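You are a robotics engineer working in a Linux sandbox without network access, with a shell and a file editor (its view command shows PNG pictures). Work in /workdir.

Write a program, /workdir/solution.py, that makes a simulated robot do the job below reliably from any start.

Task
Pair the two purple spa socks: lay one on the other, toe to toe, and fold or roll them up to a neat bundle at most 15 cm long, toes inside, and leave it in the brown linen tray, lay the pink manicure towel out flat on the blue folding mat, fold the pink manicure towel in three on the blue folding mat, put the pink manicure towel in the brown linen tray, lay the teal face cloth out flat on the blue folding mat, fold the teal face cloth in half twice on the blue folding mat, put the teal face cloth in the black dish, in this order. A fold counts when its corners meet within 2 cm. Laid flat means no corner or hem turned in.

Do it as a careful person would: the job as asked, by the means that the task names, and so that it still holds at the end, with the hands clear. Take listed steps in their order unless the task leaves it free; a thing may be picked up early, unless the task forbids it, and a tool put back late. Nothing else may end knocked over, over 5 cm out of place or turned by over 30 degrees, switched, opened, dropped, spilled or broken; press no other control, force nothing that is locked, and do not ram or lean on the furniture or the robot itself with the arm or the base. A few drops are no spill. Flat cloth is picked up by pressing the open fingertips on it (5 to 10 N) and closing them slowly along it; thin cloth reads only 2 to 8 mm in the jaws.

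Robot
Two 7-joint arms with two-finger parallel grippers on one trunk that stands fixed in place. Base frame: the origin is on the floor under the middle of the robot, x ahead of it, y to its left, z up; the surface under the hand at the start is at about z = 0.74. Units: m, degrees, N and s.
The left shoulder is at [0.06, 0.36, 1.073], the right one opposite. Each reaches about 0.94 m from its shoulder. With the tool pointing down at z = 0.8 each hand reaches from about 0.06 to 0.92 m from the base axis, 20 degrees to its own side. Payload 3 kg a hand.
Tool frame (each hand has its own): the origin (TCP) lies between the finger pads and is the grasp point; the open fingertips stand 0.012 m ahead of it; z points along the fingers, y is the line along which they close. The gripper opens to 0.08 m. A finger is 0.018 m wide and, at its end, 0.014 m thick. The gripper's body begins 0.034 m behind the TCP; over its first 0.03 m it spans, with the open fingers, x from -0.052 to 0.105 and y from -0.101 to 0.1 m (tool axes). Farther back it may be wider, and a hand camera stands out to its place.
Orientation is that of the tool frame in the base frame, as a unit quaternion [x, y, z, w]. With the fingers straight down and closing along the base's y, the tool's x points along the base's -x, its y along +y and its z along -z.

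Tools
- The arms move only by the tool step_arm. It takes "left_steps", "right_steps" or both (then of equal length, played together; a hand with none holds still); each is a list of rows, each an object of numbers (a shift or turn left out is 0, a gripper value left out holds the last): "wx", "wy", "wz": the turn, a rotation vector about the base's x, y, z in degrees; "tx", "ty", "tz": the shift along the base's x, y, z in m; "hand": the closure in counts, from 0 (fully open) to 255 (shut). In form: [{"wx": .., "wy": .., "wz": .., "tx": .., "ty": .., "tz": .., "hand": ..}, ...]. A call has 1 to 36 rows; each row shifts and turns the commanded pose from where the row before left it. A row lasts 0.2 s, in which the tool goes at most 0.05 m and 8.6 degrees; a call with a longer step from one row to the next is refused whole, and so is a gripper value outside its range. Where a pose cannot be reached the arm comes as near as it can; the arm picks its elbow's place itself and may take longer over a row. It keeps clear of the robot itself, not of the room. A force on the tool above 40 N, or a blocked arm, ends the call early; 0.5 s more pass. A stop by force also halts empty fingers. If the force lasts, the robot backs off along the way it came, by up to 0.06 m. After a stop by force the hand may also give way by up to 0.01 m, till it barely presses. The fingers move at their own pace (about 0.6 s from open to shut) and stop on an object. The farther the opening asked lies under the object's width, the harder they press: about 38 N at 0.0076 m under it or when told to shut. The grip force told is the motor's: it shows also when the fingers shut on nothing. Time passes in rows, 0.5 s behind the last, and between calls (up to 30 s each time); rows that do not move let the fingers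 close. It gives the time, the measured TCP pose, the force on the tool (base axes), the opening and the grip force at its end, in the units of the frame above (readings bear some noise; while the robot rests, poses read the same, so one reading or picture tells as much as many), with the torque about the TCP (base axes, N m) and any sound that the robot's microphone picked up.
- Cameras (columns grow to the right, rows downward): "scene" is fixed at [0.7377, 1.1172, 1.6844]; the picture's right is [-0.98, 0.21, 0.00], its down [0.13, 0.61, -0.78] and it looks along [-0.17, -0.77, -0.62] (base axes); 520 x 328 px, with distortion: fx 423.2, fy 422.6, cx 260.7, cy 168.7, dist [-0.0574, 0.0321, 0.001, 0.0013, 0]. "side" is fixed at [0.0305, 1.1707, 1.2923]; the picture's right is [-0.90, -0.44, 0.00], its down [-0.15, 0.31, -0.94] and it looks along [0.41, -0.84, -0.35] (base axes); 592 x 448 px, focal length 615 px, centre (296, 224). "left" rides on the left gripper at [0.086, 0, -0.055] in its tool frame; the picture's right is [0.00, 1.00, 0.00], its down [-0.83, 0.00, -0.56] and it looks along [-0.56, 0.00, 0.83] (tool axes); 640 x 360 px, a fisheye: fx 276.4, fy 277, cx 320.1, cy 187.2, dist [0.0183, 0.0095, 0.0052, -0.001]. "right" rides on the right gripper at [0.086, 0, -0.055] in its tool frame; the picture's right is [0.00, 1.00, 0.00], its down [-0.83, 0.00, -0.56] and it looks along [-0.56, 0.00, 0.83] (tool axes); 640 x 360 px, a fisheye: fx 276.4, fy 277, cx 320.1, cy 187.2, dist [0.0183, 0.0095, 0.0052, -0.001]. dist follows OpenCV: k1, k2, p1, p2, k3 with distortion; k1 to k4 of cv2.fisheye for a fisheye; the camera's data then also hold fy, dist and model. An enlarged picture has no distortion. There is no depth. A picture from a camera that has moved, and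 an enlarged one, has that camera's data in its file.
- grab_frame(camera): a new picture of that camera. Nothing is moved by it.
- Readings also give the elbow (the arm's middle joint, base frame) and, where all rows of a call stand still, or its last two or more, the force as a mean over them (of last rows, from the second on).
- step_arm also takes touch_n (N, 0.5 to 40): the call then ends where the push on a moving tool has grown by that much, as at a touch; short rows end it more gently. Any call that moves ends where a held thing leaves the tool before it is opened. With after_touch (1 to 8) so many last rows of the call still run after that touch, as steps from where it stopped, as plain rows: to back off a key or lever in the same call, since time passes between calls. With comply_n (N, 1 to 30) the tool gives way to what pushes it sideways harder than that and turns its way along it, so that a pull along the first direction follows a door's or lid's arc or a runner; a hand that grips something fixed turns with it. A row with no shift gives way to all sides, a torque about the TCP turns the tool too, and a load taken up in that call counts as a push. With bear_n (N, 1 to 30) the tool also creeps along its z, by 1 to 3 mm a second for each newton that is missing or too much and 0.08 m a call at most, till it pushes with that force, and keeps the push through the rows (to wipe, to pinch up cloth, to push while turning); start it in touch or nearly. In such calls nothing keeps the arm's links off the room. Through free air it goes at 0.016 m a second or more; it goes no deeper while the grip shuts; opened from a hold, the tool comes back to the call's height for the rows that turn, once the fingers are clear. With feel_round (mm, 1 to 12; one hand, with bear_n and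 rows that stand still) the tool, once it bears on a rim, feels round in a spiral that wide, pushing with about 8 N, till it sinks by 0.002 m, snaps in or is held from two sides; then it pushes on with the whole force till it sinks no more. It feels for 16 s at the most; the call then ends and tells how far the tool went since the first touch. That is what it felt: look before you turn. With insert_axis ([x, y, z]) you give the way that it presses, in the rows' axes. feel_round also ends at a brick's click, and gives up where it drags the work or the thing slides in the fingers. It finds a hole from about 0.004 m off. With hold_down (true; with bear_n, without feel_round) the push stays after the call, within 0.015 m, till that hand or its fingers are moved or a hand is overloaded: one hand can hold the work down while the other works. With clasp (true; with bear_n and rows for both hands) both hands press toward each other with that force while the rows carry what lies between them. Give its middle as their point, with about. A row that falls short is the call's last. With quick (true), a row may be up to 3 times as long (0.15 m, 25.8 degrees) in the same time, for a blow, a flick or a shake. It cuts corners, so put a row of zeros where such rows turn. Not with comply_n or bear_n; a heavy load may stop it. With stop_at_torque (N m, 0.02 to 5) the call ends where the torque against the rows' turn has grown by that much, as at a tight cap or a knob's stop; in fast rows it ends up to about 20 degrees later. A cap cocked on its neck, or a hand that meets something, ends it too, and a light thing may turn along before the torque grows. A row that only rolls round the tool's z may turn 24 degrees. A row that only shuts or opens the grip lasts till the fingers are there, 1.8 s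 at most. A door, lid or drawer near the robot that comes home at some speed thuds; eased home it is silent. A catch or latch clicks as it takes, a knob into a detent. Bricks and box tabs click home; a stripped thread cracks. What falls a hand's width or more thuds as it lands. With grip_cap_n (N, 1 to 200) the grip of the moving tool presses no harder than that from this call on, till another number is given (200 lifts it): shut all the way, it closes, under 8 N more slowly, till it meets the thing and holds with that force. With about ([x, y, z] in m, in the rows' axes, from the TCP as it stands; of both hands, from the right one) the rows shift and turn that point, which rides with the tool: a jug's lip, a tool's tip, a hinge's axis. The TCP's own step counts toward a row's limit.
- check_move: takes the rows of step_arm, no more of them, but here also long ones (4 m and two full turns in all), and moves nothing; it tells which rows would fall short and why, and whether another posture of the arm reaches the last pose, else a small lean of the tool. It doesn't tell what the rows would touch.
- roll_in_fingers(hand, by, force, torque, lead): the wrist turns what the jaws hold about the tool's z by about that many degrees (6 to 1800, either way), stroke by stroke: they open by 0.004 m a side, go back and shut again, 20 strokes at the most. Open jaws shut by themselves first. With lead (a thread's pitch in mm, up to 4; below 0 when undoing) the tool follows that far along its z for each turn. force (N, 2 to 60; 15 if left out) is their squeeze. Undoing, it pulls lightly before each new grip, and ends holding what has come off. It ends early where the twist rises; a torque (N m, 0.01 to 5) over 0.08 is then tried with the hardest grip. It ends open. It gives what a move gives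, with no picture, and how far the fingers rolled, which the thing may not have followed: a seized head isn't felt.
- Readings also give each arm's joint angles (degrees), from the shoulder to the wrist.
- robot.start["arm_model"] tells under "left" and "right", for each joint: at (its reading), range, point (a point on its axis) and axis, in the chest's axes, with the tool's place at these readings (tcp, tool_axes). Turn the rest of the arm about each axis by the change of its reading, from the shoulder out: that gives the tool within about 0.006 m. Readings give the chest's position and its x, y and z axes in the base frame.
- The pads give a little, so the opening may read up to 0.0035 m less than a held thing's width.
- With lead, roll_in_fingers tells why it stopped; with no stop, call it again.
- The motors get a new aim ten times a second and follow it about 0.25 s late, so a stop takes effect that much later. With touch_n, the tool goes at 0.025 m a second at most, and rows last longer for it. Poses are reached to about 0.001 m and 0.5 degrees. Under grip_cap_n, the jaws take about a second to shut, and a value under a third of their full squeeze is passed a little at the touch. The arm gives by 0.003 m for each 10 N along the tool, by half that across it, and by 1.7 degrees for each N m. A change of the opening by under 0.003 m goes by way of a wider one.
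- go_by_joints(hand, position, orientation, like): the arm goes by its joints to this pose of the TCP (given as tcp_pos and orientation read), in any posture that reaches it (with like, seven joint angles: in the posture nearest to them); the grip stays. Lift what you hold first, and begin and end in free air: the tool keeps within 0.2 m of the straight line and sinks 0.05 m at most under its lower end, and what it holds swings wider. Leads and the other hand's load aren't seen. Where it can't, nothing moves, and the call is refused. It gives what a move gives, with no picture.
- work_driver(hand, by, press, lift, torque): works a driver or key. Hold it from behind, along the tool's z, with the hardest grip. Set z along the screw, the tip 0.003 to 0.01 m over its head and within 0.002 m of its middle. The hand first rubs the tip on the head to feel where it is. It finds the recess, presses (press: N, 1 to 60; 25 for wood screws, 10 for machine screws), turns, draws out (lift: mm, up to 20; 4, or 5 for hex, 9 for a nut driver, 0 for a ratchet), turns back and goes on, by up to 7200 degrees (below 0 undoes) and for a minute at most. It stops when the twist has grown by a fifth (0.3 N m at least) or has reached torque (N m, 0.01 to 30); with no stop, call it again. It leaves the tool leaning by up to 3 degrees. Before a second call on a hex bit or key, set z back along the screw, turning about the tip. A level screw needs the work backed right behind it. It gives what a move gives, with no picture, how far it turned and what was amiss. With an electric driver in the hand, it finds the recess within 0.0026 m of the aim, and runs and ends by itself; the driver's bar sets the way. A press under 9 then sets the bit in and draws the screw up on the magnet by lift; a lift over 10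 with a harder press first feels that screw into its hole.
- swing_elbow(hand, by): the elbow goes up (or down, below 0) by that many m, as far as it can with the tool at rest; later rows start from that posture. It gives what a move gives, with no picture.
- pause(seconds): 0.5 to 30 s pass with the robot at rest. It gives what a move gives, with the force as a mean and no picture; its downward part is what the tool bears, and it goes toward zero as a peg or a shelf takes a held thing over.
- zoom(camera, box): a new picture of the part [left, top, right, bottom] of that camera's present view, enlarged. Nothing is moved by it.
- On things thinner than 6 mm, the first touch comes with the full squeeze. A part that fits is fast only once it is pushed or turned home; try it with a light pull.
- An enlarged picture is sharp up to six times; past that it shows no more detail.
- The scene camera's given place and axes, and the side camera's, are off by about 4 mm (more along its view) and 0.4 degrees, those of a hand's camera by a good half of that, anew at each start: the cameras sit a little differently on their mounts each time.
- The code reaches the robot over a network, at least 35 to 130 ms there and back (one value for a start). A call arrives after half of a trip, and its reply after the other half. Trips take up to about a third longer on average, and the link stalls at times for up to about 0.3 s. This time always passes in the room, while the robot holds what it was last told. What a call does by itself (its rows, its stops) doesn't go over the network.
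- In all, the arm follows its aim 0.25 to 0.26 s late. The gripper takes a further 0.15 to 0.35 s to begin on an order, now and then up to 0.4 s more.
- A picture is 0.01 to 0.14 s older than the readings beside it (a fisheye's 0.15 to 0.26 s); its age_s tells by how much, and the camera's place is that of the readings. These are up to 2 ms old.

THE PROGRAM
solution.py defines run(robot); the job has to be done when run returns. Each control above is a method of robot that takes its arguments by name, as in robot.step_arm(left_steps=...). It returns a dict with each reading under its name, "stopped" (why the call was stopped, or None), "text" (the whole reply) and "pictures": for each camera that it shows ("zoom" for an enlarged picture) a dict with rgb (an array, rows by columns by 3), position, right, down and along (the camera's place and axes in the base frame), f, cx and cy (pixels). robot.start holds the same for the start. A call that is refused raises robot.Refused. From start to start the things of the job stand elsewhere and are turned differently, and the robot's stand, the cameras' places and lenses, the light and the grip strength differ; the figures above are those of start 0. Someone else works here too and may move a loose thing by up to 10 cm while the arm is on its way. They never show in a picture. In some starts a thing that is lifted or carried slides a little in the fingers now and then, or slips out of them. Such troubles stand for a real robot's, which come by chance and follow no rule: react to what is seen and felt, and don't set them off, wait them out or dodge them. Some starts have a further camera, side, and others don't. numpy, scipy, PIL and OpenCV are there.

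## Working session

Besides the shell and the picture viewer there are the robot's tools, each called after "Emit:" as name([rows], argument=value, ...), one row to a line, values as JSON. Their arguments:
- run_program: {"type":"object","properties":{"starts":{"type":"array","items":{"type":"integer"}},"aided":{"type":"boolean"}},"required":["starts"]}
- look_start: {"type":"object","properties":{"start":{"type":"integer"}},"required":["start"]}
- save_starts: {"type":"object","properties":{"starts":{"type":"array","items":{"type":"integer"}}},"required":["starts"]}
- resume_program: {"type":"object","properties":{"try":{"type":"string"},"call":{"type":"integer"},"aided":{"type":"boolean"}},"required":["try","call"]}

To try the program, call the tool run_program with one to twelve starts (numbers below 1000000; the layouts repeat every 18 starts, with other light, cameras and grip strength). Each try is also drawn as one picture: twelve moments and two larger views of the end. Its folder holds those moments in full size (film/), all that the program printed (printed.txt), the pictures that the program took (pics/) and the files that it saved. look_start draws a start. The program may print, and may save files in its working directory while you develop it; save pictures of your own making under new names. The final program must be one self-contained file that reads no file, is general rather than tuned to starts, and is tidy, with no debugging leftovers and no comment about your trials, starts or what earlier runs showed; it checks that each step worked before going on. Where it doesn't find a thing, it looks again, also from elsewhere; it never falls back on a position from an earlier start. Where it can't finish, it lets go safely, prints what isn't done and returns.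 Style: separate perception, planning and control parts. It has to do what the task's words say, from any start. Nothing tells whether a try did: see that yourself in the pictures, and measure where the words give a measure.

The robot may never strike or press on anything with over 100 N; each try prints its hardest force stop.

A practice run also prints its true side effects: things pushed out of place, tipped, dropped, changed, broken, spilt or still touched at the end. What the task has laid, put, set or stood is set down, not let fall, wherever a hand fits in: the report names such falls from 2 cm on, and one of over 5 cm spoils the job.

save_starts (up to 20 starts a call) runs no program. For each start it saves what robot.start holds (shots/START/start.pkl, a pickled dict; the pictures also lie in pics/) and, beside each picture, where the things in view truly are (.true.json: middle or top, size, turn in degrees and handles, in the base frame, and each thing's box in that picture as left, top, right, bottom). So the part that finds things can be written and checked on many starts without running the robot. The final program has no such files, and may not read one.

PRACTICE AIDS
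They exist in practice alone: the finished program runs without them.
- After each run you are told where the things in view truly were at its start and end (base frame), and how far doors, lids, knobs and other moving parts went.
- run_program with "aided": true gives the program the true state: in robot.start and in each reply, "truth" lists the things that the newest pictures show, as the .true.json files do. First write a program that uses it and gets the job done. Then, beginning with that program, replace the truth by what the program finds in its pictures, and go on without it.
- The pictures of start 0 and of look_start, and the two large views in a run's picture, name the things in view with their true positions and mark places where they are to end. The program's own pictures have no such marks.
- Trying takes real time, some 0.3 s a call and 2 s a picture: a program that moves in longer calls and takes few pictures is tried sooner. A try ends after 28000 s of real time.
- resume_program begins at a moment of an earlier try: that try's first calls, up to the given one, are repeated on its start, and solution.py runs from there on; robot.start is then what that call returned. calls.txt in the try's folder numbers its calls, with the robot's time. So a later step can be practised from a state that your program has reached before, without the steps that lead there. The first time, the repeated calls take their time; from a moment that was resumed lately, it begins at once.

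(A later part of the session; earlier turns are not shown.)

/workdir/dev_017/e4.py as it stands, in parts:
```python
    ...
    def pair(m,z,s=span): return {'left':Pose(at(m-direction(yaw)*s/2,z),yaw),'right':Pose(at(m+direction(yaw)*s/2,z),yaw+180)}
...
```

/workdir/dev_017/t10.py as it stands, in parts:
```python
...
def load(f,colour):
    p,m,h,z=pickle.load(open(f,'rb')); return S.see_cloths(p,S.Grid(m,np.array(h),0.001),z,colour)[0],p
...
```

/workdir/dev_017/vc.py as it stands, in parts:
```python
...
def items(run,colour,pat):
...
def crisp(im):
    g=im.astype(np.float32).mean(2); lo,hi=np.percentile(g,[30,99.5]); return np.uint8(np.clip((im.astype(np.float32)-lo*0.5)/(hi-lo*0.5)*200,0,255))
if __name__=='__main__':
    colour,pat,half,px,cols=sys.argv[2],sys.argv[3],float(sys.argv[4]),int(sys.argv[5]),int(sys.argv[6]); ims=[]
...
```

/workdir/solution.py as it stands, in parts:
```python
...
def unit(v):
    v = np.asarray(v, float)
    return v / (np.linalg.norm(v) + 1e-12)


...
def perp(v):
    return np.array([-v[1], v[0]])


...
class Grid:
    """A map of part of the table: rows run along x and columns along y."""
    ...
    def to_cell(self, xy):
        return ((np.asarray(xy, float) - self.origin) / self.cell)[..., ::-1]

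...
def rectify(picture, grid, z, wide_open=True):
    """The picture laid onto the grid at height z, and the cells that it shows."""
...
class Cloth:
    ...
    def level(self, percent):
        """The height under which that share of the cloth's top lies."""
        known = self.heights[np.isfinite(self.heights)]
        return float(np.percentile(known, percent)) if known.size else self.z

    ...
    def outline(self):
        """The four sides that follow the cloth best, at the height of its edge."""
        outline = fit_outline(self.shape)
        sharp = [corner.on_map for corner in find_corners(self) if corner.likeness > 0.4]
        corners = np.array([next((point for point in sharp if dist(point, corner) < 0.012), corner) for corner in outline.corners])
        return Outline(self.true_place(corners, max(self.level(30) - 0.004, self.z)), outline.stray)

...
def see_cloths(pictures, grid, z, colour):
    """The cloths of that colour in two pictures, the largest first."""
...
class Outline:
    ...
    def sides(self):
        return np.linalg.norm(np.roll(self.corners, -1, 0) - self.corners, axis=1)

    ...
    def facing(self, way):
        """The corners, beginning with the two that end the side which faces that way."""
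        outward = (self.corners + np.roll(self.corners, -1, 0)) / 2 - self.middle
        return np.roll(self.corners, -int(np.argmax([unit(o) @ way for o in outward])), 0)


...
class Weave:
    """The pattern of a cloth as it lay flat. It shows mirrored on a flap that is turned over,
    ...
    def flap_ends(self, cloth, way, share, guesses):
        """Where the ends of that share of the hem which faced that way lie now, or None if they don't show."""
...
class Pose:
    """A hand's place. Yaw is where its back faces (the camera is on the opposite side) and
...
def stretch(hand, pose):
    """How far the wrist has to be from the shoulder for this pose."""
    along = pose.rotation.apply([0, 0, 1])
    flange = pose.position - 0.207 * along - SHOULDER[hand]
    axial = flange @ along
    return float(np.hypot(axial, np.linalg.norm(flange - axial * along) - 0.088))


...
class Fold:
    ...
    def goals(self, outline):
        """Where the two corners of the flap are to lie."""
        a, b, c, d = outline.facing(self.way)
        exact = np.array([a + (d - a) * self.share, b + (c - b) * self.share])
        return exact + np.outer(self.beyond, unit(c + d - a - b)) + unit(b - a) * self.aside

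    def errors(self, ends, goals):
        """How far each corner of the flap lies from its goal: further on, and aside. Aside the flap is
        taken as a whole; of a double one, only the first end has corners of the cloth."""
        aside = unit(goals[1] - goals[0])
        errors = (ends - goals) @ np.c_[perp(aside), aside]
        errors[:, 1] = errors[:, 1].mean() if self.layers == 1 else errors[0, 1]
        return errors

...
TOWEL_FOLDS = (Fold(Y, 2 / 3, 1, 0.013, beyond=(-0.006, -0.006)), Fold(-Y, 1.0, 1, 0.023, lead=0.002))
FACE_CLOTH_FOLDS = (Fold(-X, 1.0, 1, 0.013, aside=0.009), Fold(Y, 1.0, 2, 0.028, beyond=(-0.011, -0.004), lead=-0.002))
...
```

View /workdir/v/a.png

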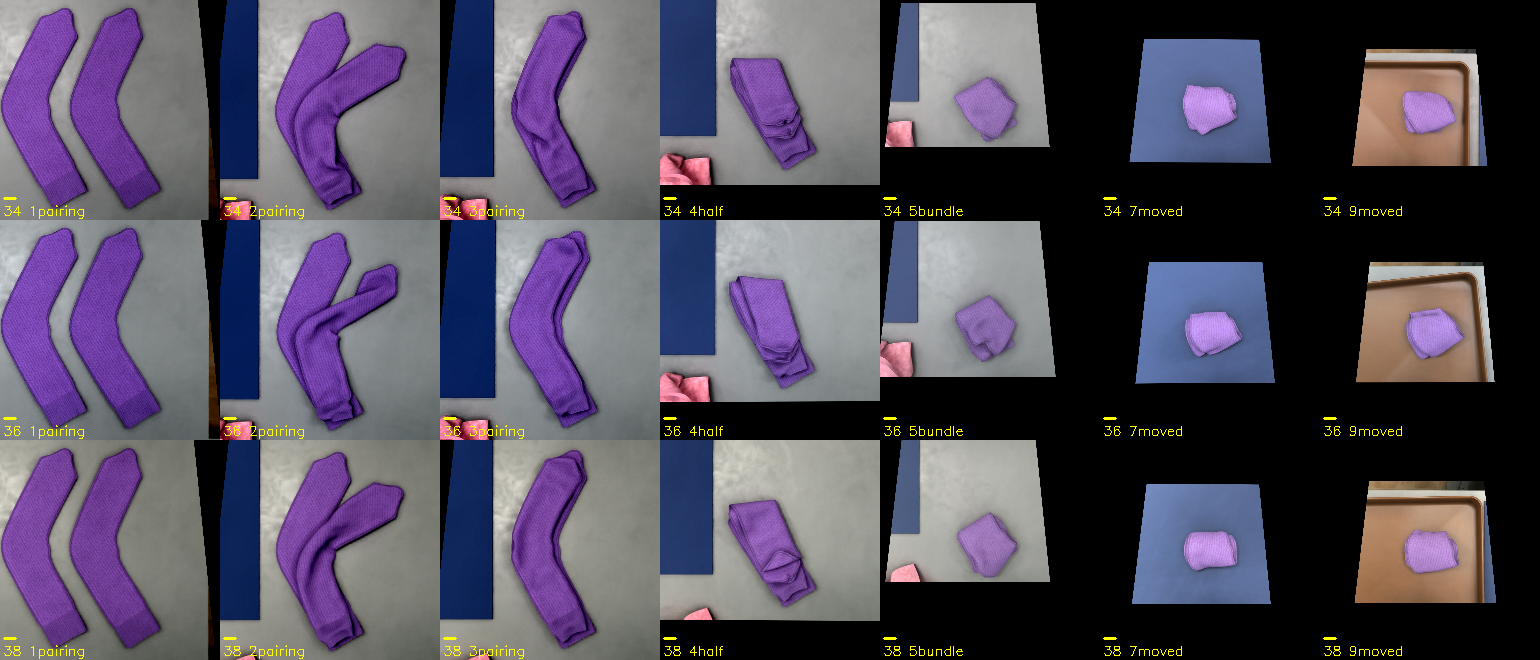

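```bash
cd /workdir/dev; cat > t24.py <<'EOF'
import sys; sys.path.insert(0,'/workdir')
from solution import *
for y in (0.22,0.28,0.33,0.38):
  for roll in (6,3,0):
    print(y,roll,[(p,round(stretch('left',Pose(np.array([0.335,y,0.762]),-116.5,p,roll)),3)) for p in (-22,-12,0,6,12,18,25)])
EOF
python3 t24.py; grep -h " l \[" ../runs/01[4-7]_*/trace.txt | python3 -c "
import sys,re,numpy as np
sys.path.insert(0,'/workdir')
from solution import *
R=[]
for l in sys.stdin:
    for h,v,j in re.findall(r'([lr]) \[(.*?)\] lean \S+ \[(.*?)\]',l):
        v=np.array(eval(v)); j=eval(j); R.append((stretch({'l':'left','r':'right'}[h],Pose(v[:3],*v[3:])),j[3]))
R=np.array(R); R=R[np.argsort(R[:,0])]; print(len(R)); print(R[:400:20].round(3).tolist())
"; python3 -c "
import pickle; s=pickle.load(open('/workdir/shots/0/start.pkl','rb')); print([j['range'] for j in s['arm_model']['left']['joints']] if 'joints' in s['arm_model']['left'] else s['arm_model']['left'])"
```

```text
0.22 6 [(-22, 0.24), (-12, 0.233), (0, 0.23), (6, 0.23), (12, 0.233), (18, 0.236), (25, 0.243)]
0.22 3 [(-22, 0.248), (-12, 0.24), (0, 0.236), (6, 0.237), (12, 0.239), (18, 0.243), (25, 0.25)]
0.22 0 [(-22, 0.256), (-12, 0.247), (0, 0.244), (6, 0.245), (12, 0.247), (18, 0.251), (25, 0.258)]
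0.28 6 [(-22, 0.213), (-12, 0.21), (0, 0.211), (6, 0.214), (12, 0.219), (18, 0.226), (25, 0.236)]
0.28 3 [(-22, 0.219), (-12, 0.215), (0, 0.217), (6, 0.22), (12, 0.226), (18, 0.233), (25, 0.243)]
0.28 0 [(-22, 0.226), (-12, 0.222), (0, 0.224), (6, 0.228), (12, 0.233), (18, 0.24), (25, 0.251)]
0.33 6 [(-22, 0.198), (-12, 0.198), (0, 0.204), (6, 0.209), (12, 0.216), (18, 0.225), (25, 0.239)]
0.33 3 [(-22, 0.203), (-12, 0.203), (0, 0.209), (6, 0.215), (12, 0.222), (18, 0.232), (25, 0.246)]
0.33 0 [(-22, 0.209), (-12, 0.209), (0, 0.215), (6, 0.221), (12, 0.229), (18, 0.239), (25, 0.253)]
0.38 6 [(-22, 0.193), (-12, 0.195), (0, 0.204), (6, 0.211), (12, 0.221), (18, 0.233), (25, 0.25)]
0.38 3 [(-22, 0.196), (-12, 0.199), (0, 0.209), (6, 0.217), (12, 0.227), (18, 0.24), (25, 0.257)]
0.38 0 [(-22, 0.201), (-12, 0.204), (0, 0.215), (6, 0.223), (12, 0.234), (18, 0.246), (25, 0.264)]
23662
[[0.194, 174.0], [0.217, 173.0], [0.227, 172.0], [0.239, 161.0], [0.243, 169.0], [0.247, 165.0], [0.252, 166.0], [0.253, 166.0], [0.254, 164.0], [0.254, 166.0], [0.255, 154.0], [0.256, 166.0], [0.256, 160.0], [0.257, 149.0], [0.258, 166.0], [0.258, 160.0], [0.259, 166.0], [0.259, 167.0], [0.26, 165.0], [0.26, 166.0]]
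{'at': [15.66, -9.48, 5.06, 129.53, 0.95, 59.94, 20.1], 'range': [[-164.0, 164.0], [-99.0, 99.0], [-164.0, 164.0], [6.0, 174.0], [-164.0, 164.0], [-33.0, 179.0], [-209.0, 119.0]], 'point': [[0.06, 0.36, 0.0], [0.06, 0.36, 0.0], [0.0099, 0.374, 0.3117], [0.086, 0.3452, 0.3252], [0.4362, 0.2151, 0.2041], [0.4362, 0.2151, 0.2041], [0.5188, 0.1847, 0.097]], 'axis': [[0.0, 0.0, -1.0], [0.2699, 0.9629, 0.0], [0.1585, -0.0444, -0.9864], [0.3526, 0.9357, 0.0145], [-0.8122, 0.2983, 0.5014], [0.3448, 0.9387, 0.0001], [0.0004, -0.0003, 1.0]], 'slides': [False, False, False, False, False, False, False], 'tcp': [0.5187, 0.1848, -0.003], 'tool_axes': [[-1.0, 0.0013, 0.0004], [0.0013, 1.0, 0.0003], [-0.0004, 0.0003, -1.0]]}
```

```bash
cd /workdir/runs; show(){ echo "== $1 $2-$3"; awk -v a=$2 -v b=$3 '$1>=a && $1<=b' 017_start$1/trace.txt | sed 's/\.0,/,/g; s/lean //g' | python3 -c "
import sys,re
for l in sys.stdin: print(re.sub(r'(-?\d{1,3})\.\d\d?(?=[,\]])',lambda m:m.group(0) if abs(float(m.group(0)))<1.3 else m.group(1),l.strip()).replace(', ',','))"; }; show 33 376 384; show 34 512 524; show 41 1105 1122;  show 37 284 300; grep -v "TRUE\|dump\|weave" 017_start41/log.txt | grep -A3 -B5 "forearm on" | cut -c1-200
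```

```text
== 33 376-384
376.8 l [0.52,0.05,0.76,-126,18,1] 0.11 [-7,42,35,123,-10,25,-96] r [0.43,-0.07,0.76,53,18,-1.26] 0.05 [46,30,1,132,110,0,-116]
378.4 l [0.52,0.05,0.76,-126,18,1] 0.11 [-7,42,35,123,-10,24,-96] r [0.43,-0.07,0.76,53,18,-1] 0.04 [47,30,1,132,111,0,-117]
380.3 l [0.54,0.04,0.76,-126,18,1.08] 0.11 [-5,45,34,117,-11,28,-95] r [0.45,-0.08,0.76,53,18,-1.14] 0.04 [44,30,1,132,106,1,-114]
381.1 l [0.54,0.03,0.76,-126,18,1.08] 0.10 [-5,44,34,117,-10,28,-95] r [0.45,-0.09,0.77,53,18,-1.23] 0.04 [43,29,2,133,103,1,-112]
381.9 l [0.54,0.03,0.76,-126,18,1.08] 0.11 [-5,44,34,117,-11,28,-95] r [0.45,-0.08,0.77,53,18,-1.28] 0.04 [43,29,1,132,104,1,-113]
382.7 l [0.54,0.03,0.76,-126,18,1.08] 0.11 [-5,44,34,117,-11,28,-95] r [0.45,-0.09,0.77,53,18,-1.28] 0.04 [43,29,1,132,104,1,-113]
383.8 l [0.54,0.04,0.77,-126,18,1.15] 0.11 [-5,44,34,118,-10,28,-95] r [0.45,-0.08,0.77,53,18,-1] 0.04 [43,29,2,133,102,1,-111]
== 34 512-524
512.8 l [0.51,0.09,0.94,-71,21,-0.18] 0.00 [10,3,21,141,36,23,-73] r [0.56,-0.06,0.94,108,21,0.21] 0.01 [30,15,-4,121,33,46,-105]
514.7 l [0.33,0.08,1,-90,18,0.03] 0.06 [22,-30,23,160,39,40,-76] r [0.33,-0.08,1,89,17,0.12] 0.01 [38,-28,6,161,27,37,-67]
518.1 l [0.59,0.08,0.78,-89,17,17] 0.03 [12,37,18,128,24,-8,-87] r [0.58,-0.08,0.78,90,17,-18] 0.00 [20,37,16,121,70,-5,-128]
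519.3 l [0.61,0.08,0.78,-90,17,17] 0.03 [13,38,17,125,23,-6,-87] r [0.6,-0.08,0.78,89,17,-17] 0.01 [25,37,9,119,65,0,-121]
520.3 l [0.61,0.08,0.78,-90,17,17] 0.03 [13,38,16,124,23,-5,-87] r [0.61,-0.08,0.78,89,17,-17] 0.02 [26,37,8,118,64,0,-120]
521.4 l [0.61,0.08,0.83,-90,17,17] 0.02 [14,30,15,127,23,0,-85] r [0.61,-0.08,0.83,89,17,-17] 0.03 [32,30,0,123,57,6,-110]
== 41 1105-1122
1106.0 l [0.39,0.05,0.77,-99,20,5] 0.08 [1,33,42,147,40,-9,-104] r [0.37,-0.09,0.77,80,19,0.11] 0.13 [85,25,-36,147,105,24,-129]
1107.5 l [0.39,0.05,0.76,-99,20,5] 0.08 [2,34,42,147,40,-10,-104] r [0.37,-0.09,0.77,79,19,-0.14] 0.13 [85,26,-36,146,106,24,-130]
1109.1 l [0.39,0.05,0.76,-99,19,5] 0.09 [2,34,42,147,40,-10,-104] r [0.37,-0.09,0.76,79,19,-0.29] 0.12 [85,27,-36,146,107,24,-130]
1111.0 l [0.42,0.04,0.76,-99,19,5] 0.07 [5,33,37,143,39,-6,-103] r [0.39,-0.1,0.76,79,20,-0.35] 0.13 [82,28,-37,144,103,26,-129]
1111.7 l [0.42,0.04,0.76,-100,19,5] 0.07 [5,33,37,144,39,-6,-103] r [0.39,-0.1,0.77,79,20,-0.52] 0.13 [82,28,-37,144,103,26,-129]
1112.5 l [0.42,0.04,0.76,-100,19,5] 0.07 [5,33,37,144,39,-6,-103] r [0.39,-0.1,0.77,79,20,-0.45] 0.13 [82,28,-37,144,103,26,-129]
1113.3 l [0.42,0.04,0.76,-100,19,5] 0.07 [5,33,37,144,39,-6,-103] r [0.39,-0.1,0.77,79,20,-0.45] 0.13 [82,28,-37,144,103,26,-129]
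1114.3 l [0.42,0.04,0.76,-99,19,5] 0.07 [5,33,37,144,39,-6,-103] r [0.39,-0.1,0.77,79,20,-0.32] 0.13 [82,28,-37,144,103,26,-129]
1115.0 l [0.42,0.04,0.76,-99,19,5] 0.07 [5,33,37,144,39,-6,-103] r [0.39,-0.1,0.77,79,20,-0.32] 0.12 [82,28,-37,144,103,26,-128]
1115.7 l [0.42,0.04,0.76,-99,19,5] 0.07 [5,33,37,144,39,-6,-103] r [0.39,-0.1,0.77,79,20,-0.32] 0.12 [82,27,-37,144,103,26,-128]
1119.3 l [0.42,0.46,1.08,-29,0.17,-0.19] 0.09 [-43,-35,25,148,16,66,-59] r [0.39,-0.1,0.77,79,20,-0.32] 0.12 [82,27,-37,144,103,26,-128]
== 37 284-300
286.5 l [0.54,0.07,0.78,-89,22,17] 0.01 [20,35,18,118,116,-2,-171] r [0.53,-0.07,0.79,90,22,-18] 0.08 [-2,38,37,136,33,-18,-97]
288.8 l [0.58,0.07,0.78,-89,22,17] 0.09 [-5,49,45,110,100,-20,-170] r [0.57,-0.07,0.78,90,22,-17] 0.06 [2,39,31,129,33,-11,-98]
289.7 l [0.58,0.07,0.78,-89,21,17] 0.09 [-6,50,47,109,100,-21,-172] r [0.58,-0.07,0.79,90,22,-17] 0.06 [2,39,30,128,33,-11,-98]
290.7 l [0.58,0.07,0.83,-89,21,17] 0.12 [-13,51,56,107,107,-28,-181] r [0.58,-0.07,0.83,90,22,-17] 0.04 [4,30,29,131,34,-5,-95]
292.9 l [0.61,0.17,0.9,-88,21,18] 0.12 [-31,45,63,106,127,-33,-209] r [0.6,-0.2,0.91,87,21,-17] 0.02 [-16,15,34,137,37,10,-104]
293.8 l [0.61,0.17,0.9,-88,21,17] 0.12 [-31,45,63,106,127,-33,-209] r [0.6,-0.2,0.91,87,21,-17] 0.02 [-16,15,34,137,37,10,-104]
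294.8 l [0.6,0.17,0.91,-87,21,18] 0.12 [-32,44,64,107,128,-33,-208] r [0.6,-0.2,0.91,87,21,-17] 0.02 [-16,15,34,137,37,10,-104]
[1093|3593s] twisted left 0.082 [-95.6, -25.3, 123.0, 92.3, 30.8, 94.6, 23.1]
[1097|3597s] by joints left [22.3, 16.3, 17.5, 93.7, 9.1, 87.8, 38.2] 0.018
[1097|3597s] pic 50 teal_unfurled
[1097|3597s] flat? 0.462 [0.152 0.167 0.141 0.293] stray 0.0183 ridge 0.0163 base 0.7595 [0, 36, 72, 7, 3, 0, 0]
[1111|3631s] pinch {'left': (0.7633, 0.0064, 21.6, 7.5), 'right': (0.7658, 0.0034, 28.0, 6.5)}
[1112|3634s] stopped: stopped in row 1 (left hand): the arm was blocked (forearm on the other arm); the commanded pose is now the measured one
[1114|3643s] stopped: stopped in row 3 (left hand): the arm was blocked (arm near the other arm); the commanded pose is now the measured one
[1115|3645s] stopped: stopped in row 1 (left hand): the arm was blocked (arm near the other arm); the commanded pose is now the measured one
[1116|3647s] stopped: stopped in row 1 (left hand): the arm was blocked (arm near the other arm); the commanded pose is now the measured one
```

```bash
cd /workdir/runs; show(){ echo "== $1 $2-$3"; awk -v a=$2 -v b=$3 '$1>=a && $1<=b' 017_start$1/trace.txt | sed 's/\.0,/,/g; s/lean //g' | python3 -c "
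import sys,re
for l in sys.stdin: print(re.sub(r'(-?\d{1,3})\.\d\d?(?=[,\]])',lambda m:m.group(0) if abs(float(m.group(0)))<1.3 else m.group(1),l.strip()).replace(', ',','))"; }; show 36 222 246; show 37 757 776; grep "laying" 017_start36/log.txt | head -1;  grep -A4 "^\[770.*check" 017_start37/log.txt | grep laying; grep -A4 "^\[1008.*check" 017_start41/log.txt | grep laying
```

```text
== 36 222-246
223.5 l [0.49,0.01,0.76,-136,19,1] 0.11 [-2,43,35,121,-11,27,-100] r [0.39,-0.1,0.78,43,19,-7] 0.07 [-106,-27,145,159,-19,-22,21]
225.1 l [0.49,0.01,0.76,-136,18,1] 0.11 [-2,43,35,121,-11,27,-100] r [0.39,-0.1,0.77,43,19,-7] 0.07 [-107,-30,146,157,-19,-23,22]
226.8 l [0.49,0.01,0.76,-136,18,1] 0.11 [-2,43,35,121,-11,27,-100] r [0.39,-0.1,0.77,43,19,-8] 0.07 [-108,-31,147,157,-19,-24,22]
228.4 l [0.49,0.01,0.76,-136,18,1] 0.11 [-2,43,35,121,-11,27,-100] r [0.39,-0.1,0.76,43,19,-8] 0.08 [-108,-32,147,156,-19,-24,23]
230.2 l [0.51,-0.01,0.76,-136,19,0.7] 0.11 [1,45,34,116,-11,31,-99] r [0.41,-0.11,0.76,43,19,-7] 0.07 [-113,-31,147,156,-23,-25,22]
231.2 l [0.51,-0.01,0.76,-136,19,0.81] 0.11 [1,45,34,116,-11,31,-99] r [0.41,-0.11,0.76,43,19,-7] 0.07 [-113,-31,147,156,-24,-25,22]
234.5 l [0.52,0.05,0.94,-106,22,-0.15] 0.06 [-20,16,50,129,15,37,-90] r [0.47,-0.09,0.92,67,21,-1.06] 0.01 [-143,-20,163,118,-141,-33,103]
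236.4 l [0.52,0.05,0.94,-106,22,0.04] 0.06 [-20,16,50,128,15,37,-89] r [0.47,-0.09,0.92,67,21,-1.16] 0.01 [-142,-20,162,118,-141,-33,103]
237.8 l [0.54,0.05,0.96,-104,22,-0.19] 0.05 [-19,16,49,125,14,40,-87] r [0.47,-0.09,0.92,68,21,-1] 0.01 [-142,-19,162,118,-140,-33,102]
238.8 l [0.54,0.05,0.96,-104,22,-0.19] 0.05 [-19,16,49,125,14,40,-87] r [0.47,-0.09,0.92,68,21,-1] 0.01 [-142,-19,162,118,-140,-33,102]
240.5 l [0.55,0.05,0.83,-104,22,-0.04] 0.09 [-10,33,39,125,4,25,-85] r [0.48,-0.09,0.83,67,21,-1] 0.01 [-143,-30,160,124,-113,-27,72]
243.1 l [0.54,0.05,0.79,-104,22,-0.13] 0.09 [-8,39,36,124,2,21,-85] r [0.48,-0.09,0.79,68,21,-1] 0.01 [-142,-34,159,127,-96,-26,54]
244.3 l [0.54,0.05,0.79,-104,22,-0.08] 0.09 [-8,38,36,124,2,21,-85] r [0.47,-0.09,0.8,68,21,-1] 0.02 [-138,-35,154,127,-97,-29,56]
245.3 l [0.54,0.05,0.85,-104,22,-0.1] 0.09 [-12,30,41,126,5,27,-85] r [0.48,-0.09,0.86,68,21,-1] 0.04 [-130,-29,146,124,-113,-33,75]
== 37 757-776
757.9 l [0.45,0.1,0.77,-135,21,7] 0.07 [49,26,-16,136,65,33,-160] r [0.34,-0.01,0.76,44,21,0.05] 0.03 [-114,-30,165,153,-10,-23,20]
759.7 l [0.45,0.1,0.76,-135,21,7] 0.07 [49,27,-15,135,66,32,-161] r [0.35,-0.01,0.76,44,21,-0.33] 0.04 [-113,-30,164,152,-10,-23,20]
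761.2 l [0.45,0.1,0.76,-135,21,7] 0.07 [49,27,-15,135,66,32,-161] r [0.35,-0.01,0.76,44,21,-0.33] 0.04 [-113,-31,164,152,-10,-23,20]
763.5 l [0.46,0.08,0.76,-136,21,7] 0.07 [48,30,-15,131,65,33,-158] r [0.36,-0.02,0.76,43,21,0.41] 0.03 [-118,-31,164,152,-15,-24,20]
766.5 l [0.47,0.08,0.94,-105,22,0.2] 0.02 [56,2,-25,139,37,39,-104] r [0.43,-0.05,0.93,71,21,-0.24] 0.00 [-136,-17,163,120,-142,-33,106]
770.5 l [0.48,0.11,0.94,-105,22,0.07] 0.01 [53,1,-27,140,36,40,-107] r [0.42,-0.08,0.93,71,21,-0.24] 0.01 [-132,-14,154,127,-136,-32,96]
771.5 l [0.47,0.12,0.94,-99,18,0.07] 0.00 [54,-3,-26,144,29,36,-95] r [0.42,-0.08,0.93,73,20,-0.5] 0.00 [-139,-14,163,124,-143,-33,102]
772.5 l [0.47,0.12,0.94,-99,18,0.09] 0.00 [54,-2,-26,144,29,36,-96] r [0.42,-0.08,0.93,73,20,-0.5] 0.00 [-139,-14,163,124,-143,-33,102]
773.8 l [0.47,0.12,0.83,-99,18,0.11] 0.05 [52,16,-20,141,57,28,-119] r [0.42,-0.08,0.83,73,20,-0.57] 0.00 [-143,-25,163,132,-112,-25,66]
[236|1750s] laying 0.145 -107 [-1. -0.]
[770|2662s] laying 0.198 -106 [ 0. -1.]
[1008|3398s] laying 0.134 -108 [ 0. -1.]
```

```bash
cd /workdir/runs; cat > ../dev/t25.py <<'EOF'
import glob,re,sys,numpy as np
R=[]
for f in sorted(glob.glob('/workdir/runs/'+sys.argv[1]+'/log.txt')):
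    last=None; span=None; pinch=None; tagn=None
    for l in open(f):
        if 'laying' in l: span=float(l.split()[2])
        if 'pinch {' in l: pinch=[float(x) for x in re.findall(r'\(0\.\d+, (-?[\d.]+),',l)]
        m=re.search(r'pic (\d+) (pink|teal)_(\w+)',l)
        if m: col,tagn,pic=m.group(2),m.group(3),m.group(1)
        if 'flat?' in l:
            s=float(l.split()[2])
            if tagn in('spread','unfurled','plucked','stroked'): R.append((col,tagn,last,s,span,pinch,f.split('/')[-2][9:]+':'+pic))
            last=s; span=pinch=None
for col in ('pink','teal'):
    S=[r for r in R if r[0]==col and r[1]=='spread']
    print(col,'spreads',len(S),'no laying',sum(r[4] is None for r in S))
    for lo,hi in ((0,.16),(.16,.18),(.18,.2),(.2,.22),(.22,.26),(.26,.32),(.32,.5)):
        q=[r for r in S if r[4] and lo<=r[4]<hi]
        if q: print('  span %.2f-%.2f n %d before %.2f after %.2f good %d'%(lo,hi,len(q),np.mean([r[2] for r in q]),np.mean([r[3] for r in q]),sum(r[3]>.85 for r in q)),' '.join('%d>%d'%(100*r[2],100*r[3]) for r in q)[:330])
    print('  failed', ' '.join('%s %d>%d %s'%(r[6],100*r[2],100*r[3],r[5]) for r in S if r[4] is None))
    for t in ('unfurled','plucked','stroked'):
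        q=[r for r in R if r[0]==col and r[1]==t and r[2]]
        if q: print(' ',t,len(q),'empty',sum(bool(r[5]) and min(r[5])<.001 for r in q),'after %.2f'%np.mean([r[3] for r in q]),' '.join('%d>%d%s'%(100*r[2],100*r[3],'x' if r[5] and min(r[5])<.001 else '') for r in q)[:600])
EOF
python3 ../dev/t25.py '017_*'
```

```text
pink spreads 26 no laying 0
  span 0.00-0.16 n 3 before 0.37 after 0.50 good 0 37>43 39>84 34>23
  span 0.16-0.18 n 1 before 0.51 after 0.73 good 0 50>73
  span 0.18-0.20 n 2 before 0.48 after 0.68 good 1 40>42 55>94
  span 0.20-0.22 n 1 before 0.47 after 0.62 good 0 47>61
  span 0.22-0.26 n 5 before 0.67 after 0.82 good 4 56>88 88>96 84>95 61>94 42>36
  span 0.26-0.32 n 2 before 0.42 after 0.64 good 0 42>55 41>73
  span 0.32-0.50 n 12 before 0.69 after 0.75 good 6 37>55 55>64 64>64 64>65 40>47 46>45 73>91 91>97 97>97 73>90 90>90 90>93
  failed 
  unfurled 18 empty 1 after 0.42 24>40 42>42 42>31 31>37 24>37 43>55 55>56 24>39 24>34 23>38 38>42 65>40 47>46x 45>41 26>32 32>47 24>42 36>50
  stroked 4 empty 0 after 0.97 94>98 95>96 94>97 93>96
teal spreads 96 no laying 2
  span 0.00-0.16 n 12 before 0.47 after 0.56 good 0 38>67 67>68 25>23 51>56 35>50 51>54 49>54 51>56 44>78 45>57 54>72 44>29
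  span 0.16-0.18 n 14 before 0.48 after 0.63 good 4 37>37 38>42 68>86 47>85 45>43 50>73 42>64 51>95 46>53 49>63 44>72 29>31 51>52 64>85
  span 0.18-0.20 n 16 before 0.52 after 0.69 good 5 71>93 50>95 49>79 42>49 38>56 56>71 30>45 62>77 38>44 69>92 53>91 58>48 47>53 53>56 56>56 51>96
  span 0.20-0.22 n 16 before 0.58 after 0.80 good 10 60>97 71>94 85>98 54>98 64>96 37>45 37>55 58>62 67>95 56>66 70>94 72>96 56>93 40>38 39>51 54>94
  span 0.22-0.26 n 36 before 0.65 after 0.80 good 21 44>52 52>94 68>70 38>48 56>98 79>99 66>82 82>96 47>76 76>96 86>97 41>37 73>93 93>98 55>53 53>59 59>56 51>58 77>99 96>97 83>91 91>93 54>96 48>56 66>91 91>96 50>51 93>99 47>47 52>97 78>97 34>54 57>96 42>47 85>96 72>95
  failed 33:20 41>37 [0.0047, 0.0048] 41:51 46>43 [0.0064, 0.0034]
  unfurled 59 empty 5 after 0.45 34>44 30>28 37>38x 70>60 36>49 49>71 43>32 32>38 48>37 37>25 23>28 28>38 42>51 43>35 35>66 34>47 32>29 29>42 37>36x 36>38 24>30 45>68 30>28 37>39 39>47 36>39x 39>45 43>50 38>51 26>37 45>37 56>51x 28>27 27>38 44>69 35>35 35>46 33>83 34>49 39>67 42>44 44>49 63>58 37>70 36>48 48>44x 28>29 30>40 38>47 47>39 31>23 32>51 35>45 47>64 41>33 33>54 30>29 45>46 43>51
  plucked 14 empty 2 after 0.41 28>28x 28>37 37>37 49>41 28>41 31>51 31>50 23>44 51>34 27>27x 27>47 56>42 29>44 29>45
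  stroked 17 empty 0 after 0.98 94>98 93>98 98>99 95>98 94>97 95>97 97>99 91>96 93>97 95>96 94>98 96>97 94>97 96>97 96>98 95>96 96>97
```

```bash
cd /workdir/dev; cat > t26.py <<'EOF'
# fold sequences in a fixed world frame with the outline before and the goals
import sys,glob,pickle,re,numpy as np,cv2
sys.path.insert(0,'/workdir'); import solution as S
from solution import *
from vc import items,crisp
S.note=lambda *a:None
def load(f,colour):
    p,m,h,z=pickle.load(open(f,'rb')); c=S.see_cloths(p,S.Grid(m,np.array(h),0.001),z,colour)[0]; c.p=p; return c
colour=sys.argv[1]; rows=[]; px=int(sys.argv[2])
for spec in sys.argv[3:]:
    run,pics=spec.split(':'); it=items('/workdir/runs/'+run,colour,'.'); lo,hi=map(int,pics.split('-')); row=[]; g=None
    for f,lab in [(x[0],x[1]) for x in it if lo<=int(re.match(r'\d+',x[1]).group())<=hi]:
        c=load(f,colour)
        if g is None: g=S.Grid(c.outline.middle,0.16,0.32/px); ref=[]
        z=c.level(30)-0.003; im=crisp(S.rectify(c.p[0],g,z)[0]).copy()
        if 'fold' in lab and row: ref=prev
        for q in ref: cv2.circle(im,tuple(int(v) for v in g.to_cell(q)),3,(255,0,0),1)
        prev=c.outline.corners; cv2.putText(im,run[9:]+' '+lab,(3,px-5),0,0.45,(255,255,0),1); cv2.line(im,(4,px-22),(4+int(0.02/g.cell),px-22),(255,255,0),2); row.append(im)
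    rows.append(row)
n=max(map(len,rows)); cv2.imwrite('/workdir/v/a.png',np.vstack([np.hstack(r+[r[0]*0]*(n-len(r))) for r in rows])[...,::-1])
EOF
python3 t26.py teal 330 017_start36:40-45 017_start33:26-31 017_start33:41-45 017_start33:56-59
```

```text
(no output)
```

View /workdir/v/a.png

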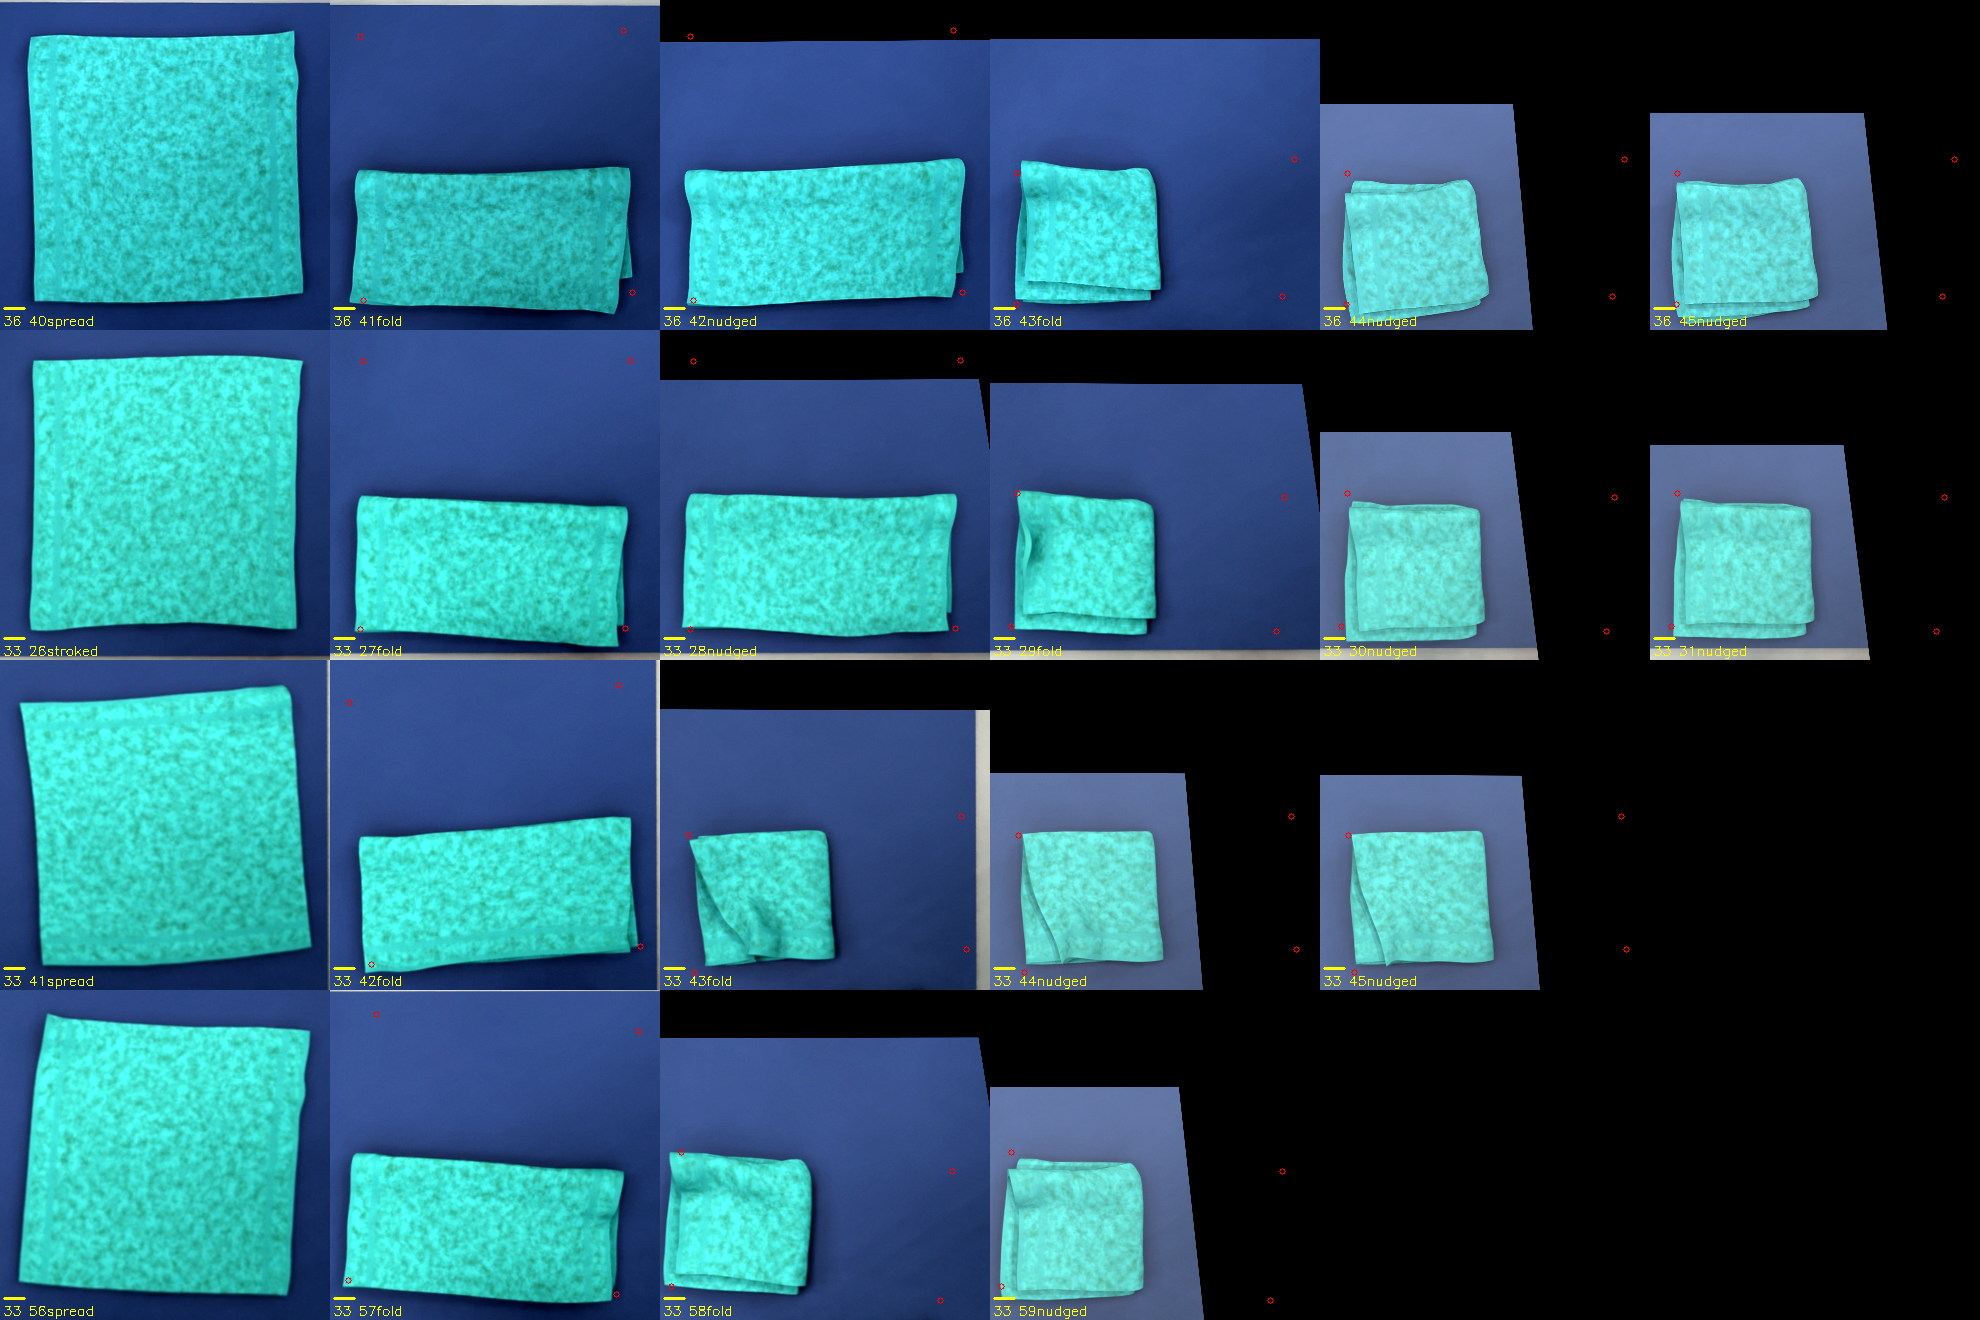

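```bash
cd /workdir/dev; cat > t27.py <<'EOF'
# collect every fold/nudge look: (run,label,fold index,weave,before outline,cloth)
import sys,glob,pickle,re,numpy as np,cv2
sys.path.insert(0,'/workdir'); import solution as S
from solution import *
from vc import items
S.note=lambda *a:None
def load(f,colour):
    p,m,h,z=pickle.load(open(f,'rb')); c=S.see_cloths(p,S.Grid(m,np.array(h),0.001),z,colour)[0]; c.p=p; return c
def looks(pattern,colour):
    for run in sorted(sum((glob.glob('/workdir/runs/'+g) for g in pattern.split(',')),[])):
        it=items(run,colour,'.'); k=-1; prev=None
        for j,x in enumerate(it):
            lab=x[1]
            if not re.search('fold|nudged|stowed',lab): k=-1; prev=x; continue
            if k<0 and 'fold' not in lab: prev=x; continue
            c=load(x[0],colour)
            if k<0: last=load(prev[0],colour); w=Weave(last)
            if 'fold' in lab:
                b=last.outline; a=c.outline
                if not(a.stray>b.stray+0.012 or abs(a.sides.sum()-b.sides.sum())>0.04): last=c; k=max(k,0) if k>=0 else -1; prev=x; continue
                k+=1; before=b
            last=c; prev=x
            yield run.split('/')[-1].replace('_start','.'),lab,k,w,before,c
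if __name__=='__main__':
    np.set_printoptions(precision=0,suppress=True,linewidth=200)
    colour=sys.argv[2]; folds=dict(pink=TOWEL_FOLDS,teal=FACE_CLOTH_FOLDS)[colour]; out={0:[],1:[]}
    for run,lab,k,w,before,c in looks(sys.argv[1],colour):
        if 'stowed' in lab or k>1: continue
        f=folds[k]; goals=f.goals(before); e=w.flap_ends(c,f.way,1/f.layers,goals)
        if e is None: print(run,lab,'none'); continue
        err=f.errors(e,goals); a,b=c.outline.facing(f.way)[:2]; A,B,C,D=before.facing(f.way); n=perp(unit(b-a))
        # material conservation: fold line lies midway between the old edge and the flap's end
        shift=np.array([(2*a-A-e[0])@n,(2*b-B-e[1])@n])
        out[k].append((run,lab,err[:,0]*1000,shift*1000,err[0,1]*1000))
    for k in out:
        s=np.array([o[3] for o in out[k]]); first=np.array(['fold' in o[1] for o in out[k]]); print('fold',k,'median',np.median(s[first],0),'mad',np.median(abs(s[first]-np.median(s[first],0)),0))
        print(' | '.join('%s %s e%s s%s a%d'%(o[0][4:],o[1][:-3 if 'fold' in o[1] else -5],o[2],o[3],o[4]) for o in out[k]).replace('.]',']').replace('. ',' '))
EOF
python3 t27.py '017_*' teal; python3 t27.py '017_*,015_*' pink
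```

```text
fold 0 median [1. 2.] mad [6. 5.]
30 32f e[ -9 -15] s[ 1 10] a2 | 30 33n e[-4 -1] s[-9  5] a-1 | 30 49f e[ -3 -15] s[-10   2] a3 | 30 50n e[ -1 -12] s[-11  -1] a2 | 30 51n e[-1 -6] s[-10  -0] a1 | 31 6f e[5 8] s[ 8 11] a0 | 31 27f e[-0 -3] s[10  2] a2 | 31 38f e[ 4 -6] s[ 8 -2] a-2 | 31 48f e[ 3 -2] s[9 8] a4 | 32 30f e[ 0 -4] s[0 2] a3 | 33 5f e[2 1] s[4 6] a-1 | 33 27f e[14  2] s[ 8 -3] a-3 | 33 28n e[ 1 -2] s[ 4 -2] a-1 | 33 42f e[0 7] s[ 1 -3] a0 | 33 57f e[5 3] s[13  8] a-5 | 34 28f e[ 2 -1] s[-6 -4] a0 | 35 5f e[-3 -9] s[-7  3] a2 | 35 6n e[ 0 -2] s[-8 -4] a0 | 35 15f e[-12  -5] s[14 -6] a2 | 35 16n e[ 1 -1] s[1 1] a0 | 35 38f e[-4 -7] s[ 2 -2] a0 | 35 50f e[-0 -8] s[3 8] a2 | 36 41f e[20 -2] s[-7 13] a5 | 36 42n e[4 1] s[-8  9] a-2 | 37 6f e[-6 -5] s[-7 -6] a-1 | 37 17f e[-1 -7] s[-5 -3] a-2 | 37 27f e[-7 -9] s[4 8] a-1 | 37 28n e[2 0] s[-4  6] a1 | 37 44f e[ -4 -15] s[-2 15] a0 | 37 45n e[-0  1] s[-5  5] a0 | 38 27f e[ 4 -8] s[ 3 -1] a0 | 39 8f e[ -1 -13] s[ -1 -20] a1 | 39 9n e[ 8 -4] s[-19 -21] a2 | 39 23f e[ -5 -14] s[-3  7] a0 | 39 24n e[-1 -9] s[-8  0] a1 | 39 40f e[-3 -4] s[4 8] a2 | 39 52f e[-0 -5] s[-5  6] a-1 | 40 31f e[-2 -4] s[-2 -0] a-1 | 41 6f e[ 4 -0] s[ 1 -0] a-1 | 41 25f e[-4 -6] s[11 -0] a0 | 41 39f e[ 1 -5] s[-6 -5] a0 | 41 55f e[4 0] s[ 2 -0] a0
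fold 1 median [3. 6.] mad [3. 3.]
30 34f e[-1 -3] s[6 8] a6 | 30 52f e[ 3 -7] s[4 5] a5 | 31 7f e[-1  4] s[6 5] a6 | 31 28f e[-4 -3] s[ 2 -0] a5 | 31 39f e[5 1] s[ 1 -0] a5 | 31 40n e[-0  2] s[5 5] a-2 | 31 49f e[-5  1] s[2 1] a7 | 31 50n e[-4  1] s[3 7] a0 | 32 31f e[1 7] s[12 -2] a0 | 33 7f e[-17  -4] s[3 3] a10 | 33 8n e[-9 -5] s[ 7 14] a0 | 33 9n e[-7 -3] s[ 6 12] a0 | 33 10n e[-6 -1] s[ 6 11] a0 | 33 11n e[-6 -1] s[ 6 11] a0 | 33 29f e[-1 -3] s[-6 -0] a13 | 33 30n e[-6  2] s[0 5] a-3 | 33 31n e[-2  1] s[-2  4] a3 | 33 43f e[-20  -1] s[24  3] a-2 | 33 44n e[-6 -0] s[13  9] a2 | 33 45n e[-5  1] s[11  9] a0 | 33 58f e[4 7] s[7 4] a13 | 33 59n e[-4  6] s[0 8] a-1 | 34 29f e[-0 -0] s[7 2] a4 | 35 7f e[-4  0] s[5 3] a2 | 35 18f e[-7 -6] s[-8  8] a-2 | 35 19n e[-6 -4] s[-6  5] a-2 | 35 20n e[-5 -3] s[-6  5] a-2 | 35 39f e[-11  -2] s[8 5] a0 | 35 40n e[-8 -2] s[ 8 11] a0 | 35 41n e[-2 -1] s[ 5 10] a2 | 35 52f e[-5 -3] s[-16   9] a2 | 36 43f e[ -2 -12] s[-7 18] a24 | 36 44n e[-3  6] s[-5 26] a-7 | 36 45n e[0 4] s[-5 23] a1 | 37 7f e[ -8 -11] s[9 9] a1 | 37 8n e[-4 -3] s[ 9 13] a-1 | 37 18f e[-1  4] s[6 7] a1 | 37 29f e[ 0 -5] s[3 8] a6 | 37 46f e[-4 -5] s[ 7 12] a6 | 37 47n e[-4 -1] s[ 8 12] a0 | 38 28f e[-3 -7] s[-0  8] a6 | 38 29n e[-3 -4] s[ 3 11] a0 | 39 10f e[-4  3] s[7 7] a-4 | 39 25f e[-4 -3] s[ 1 10] a6 | 39 26n e[-4 -2] s[ 7 13] a1 | 39 41f e[-6  2] s[3 6] a2 | 39 42n e[-6  2] s[7 7] a1 | 39 43n e[-5  4] s[7 5] a1 | 39 53f e[0 1] s[-1 20] a0 | 40 32f e[-13   4] s[3 5] a1 | 40 33n e[-6 -1] s[ 4 13] a1 | 40 34n e[-6 -0] s[ 4 13] a0 | 40 35n e[-4  1] s[ 2 11] a0 | 41 7f e[ 2 -5] s[1 6] a13 | 41 8n e[-3 -0] s[ 4 10] a-1 | 41 26f e[-6 -2] s[1 2] a4 | 41 27n e[-6 -0] s[6 5] a0 | 41 28n e[-5  0] s[6 6] a0 | 41 40f e[-2 -8] s[-2  9] a6 | 41 41n e[-4 -4] s[ 5 12] a-2 | 41 56f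 e[-4 -5] s[4 6] a11 | 41 57n e[-7 -1] s[6 9] a-1 | 41 58n e[-5  0] s[6 9] a0
fold 0 median [3. 1.] mad [4. 4.]
0 30f e[-8 -2] s[ 3 -2] a0 | 0 31n e[-3 -1] s[-1 -2] a0 | 10 20f e[ 1 -2] s[ 2 -3] a2 | 10 21n e[1 4] s[-3 -0] a2 | 16 21f e[ 6 -6] s[2 1] a-4 | 16 22n e[2 0] s[-0 -0] a-1 | 2 19f e[-7  6] s[-1  5] a2 | 7 22f e[-26   1] s[15  5] a0 | 7 23n e[-26   0] s[8 4] a0 | 7 24n e[-1  1] s[-5 -0] a2 | 30 21f e[-9  3] s[ 8 -4] a0 | 30 22n e[-2  1] s[ 4 -9] a0 | 32 19f e[-14  -8] s[3 2] a1 | 32 20n e[-5 -4] s[-2 -0] a0 | 34 15f e[ 1 -5] s[-9 -6] a4 | 36 27f e[ -1 -10] s[ 9 10] a5 | 36 28n e[-2  2] s[ 7 -0] a0 | 38 17f e[  7 -10] s[ 0 11] a3 | 38 18n e[ 0 -1] s[-4  3] a-2 | 40 20f e[-3  4] s[ 8 -2] a-3
fold 1 median [11. 11.] mad [5. 5.]
0 32f e[14  8] s[ 9 12] a-3 | 0 33n e[14  9] s[11 13] a-4 | 0 34n e[13 10] s[11 11] a-4 | 0 35n e[13  9] s[11 13] a-4 | 10 22f e[ 9 11] s[4 9] a-5 | 10 23n e[8 9] s[5 7] a-5 | 10 24n e[ 8 10] s[4 6] a-6 | 10 25n e[8 9] s[6 7] a-6 | 16 23f e[ -6 -15] s[2 5] a5 | 16 24n e[ -7 -13] s[2 5] a5 | 16 25n e[ -7 -15] s[-2  6] a5 | 16 26n e[ -7 -15] s[2 7] a5 | 2 20f e[ 7 10] s[18 11] a-7 | 2 21n e[ 6 11] s[19 11] a-8 | 2 22n e[-1  5] s[17 14] a-1 | 2 23n e[-0  5] s[16 14] a-1 | 7 25f e[-6  3] s[-2 18] a0 | 7 26n e[-7  2] s[-3 16] a0 | 7 27n e[-7  2] s[-2 17] a0 | 7 28n e[-8  2] s[-2 15] a0 | 30 23f e[-3 -2] s[20 13] a0 | 32 21f e[-9 -4] s[ 5 16] a3 | 32 22n e[-1 -5] s[11  5] a1 | 34 16f e[1 8] s[12 10] a-1 | 36 29f e[  2 -11] s[13  1] a3 | 36 30n e[ 1 -4] s[ 9 -4] a0 | 38 19f e[5 9] s[12  5] a1 | 40 21f e[ 0 -3] s[11 16] a-5
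```

```bash
cd /workdir/dev; cat > t28.py <<'EOF'
from t27 import *
from vc import crisp
colour=sys.argv[2]; folds=dict(pink=TOWEL_FOLDS,teal=FACE_CLOTH_FOLDS)[colour]; ims=[]; px=150
for run,lab,k,w,before,c in looks(sys.argv[1],colour):
    if k!=0 or 'stowed' in lab: continue
    f=folds[0]; A,B,C,D=before.facing(f.way); pair=[]
    for P in (C,D):
        g=S.Grid(P-unit(P-before.middle)*0.012,0.04,0.08/px); im=crisp(S.rectify(c.p[0],g,w_z:=max(c.level(30)-0.008,0.745))[0]).copy()
        cv2.circle(im,tuple(int(v) for v in g.to_cell(P)),3,(255,0,0),1); pair.append(im)
    im=np.hstack(pair+[pair[0][:,:8]*0]); cv2.putText(im,run[4:]+' '+lab+' r%d'%(1000*c.ridge),(3,px-5),0,0.45,(255,255,0),1); cv2.line(im,(4,px-22),(4+int(0.02/g.cell),px-22),(255,255,0),2); ims.append(im)
ims+=[ims[0]*0]*(-len(ims)%6); cv2.imwrite('/workdir/v/a.png',np.vstack([np.hstack(ims[i:i+6]) for i in range(0,len(ims),6)])[...,::-1])
EOF
python3 t28.py '017_*' teal
```

```text
(no output)
```

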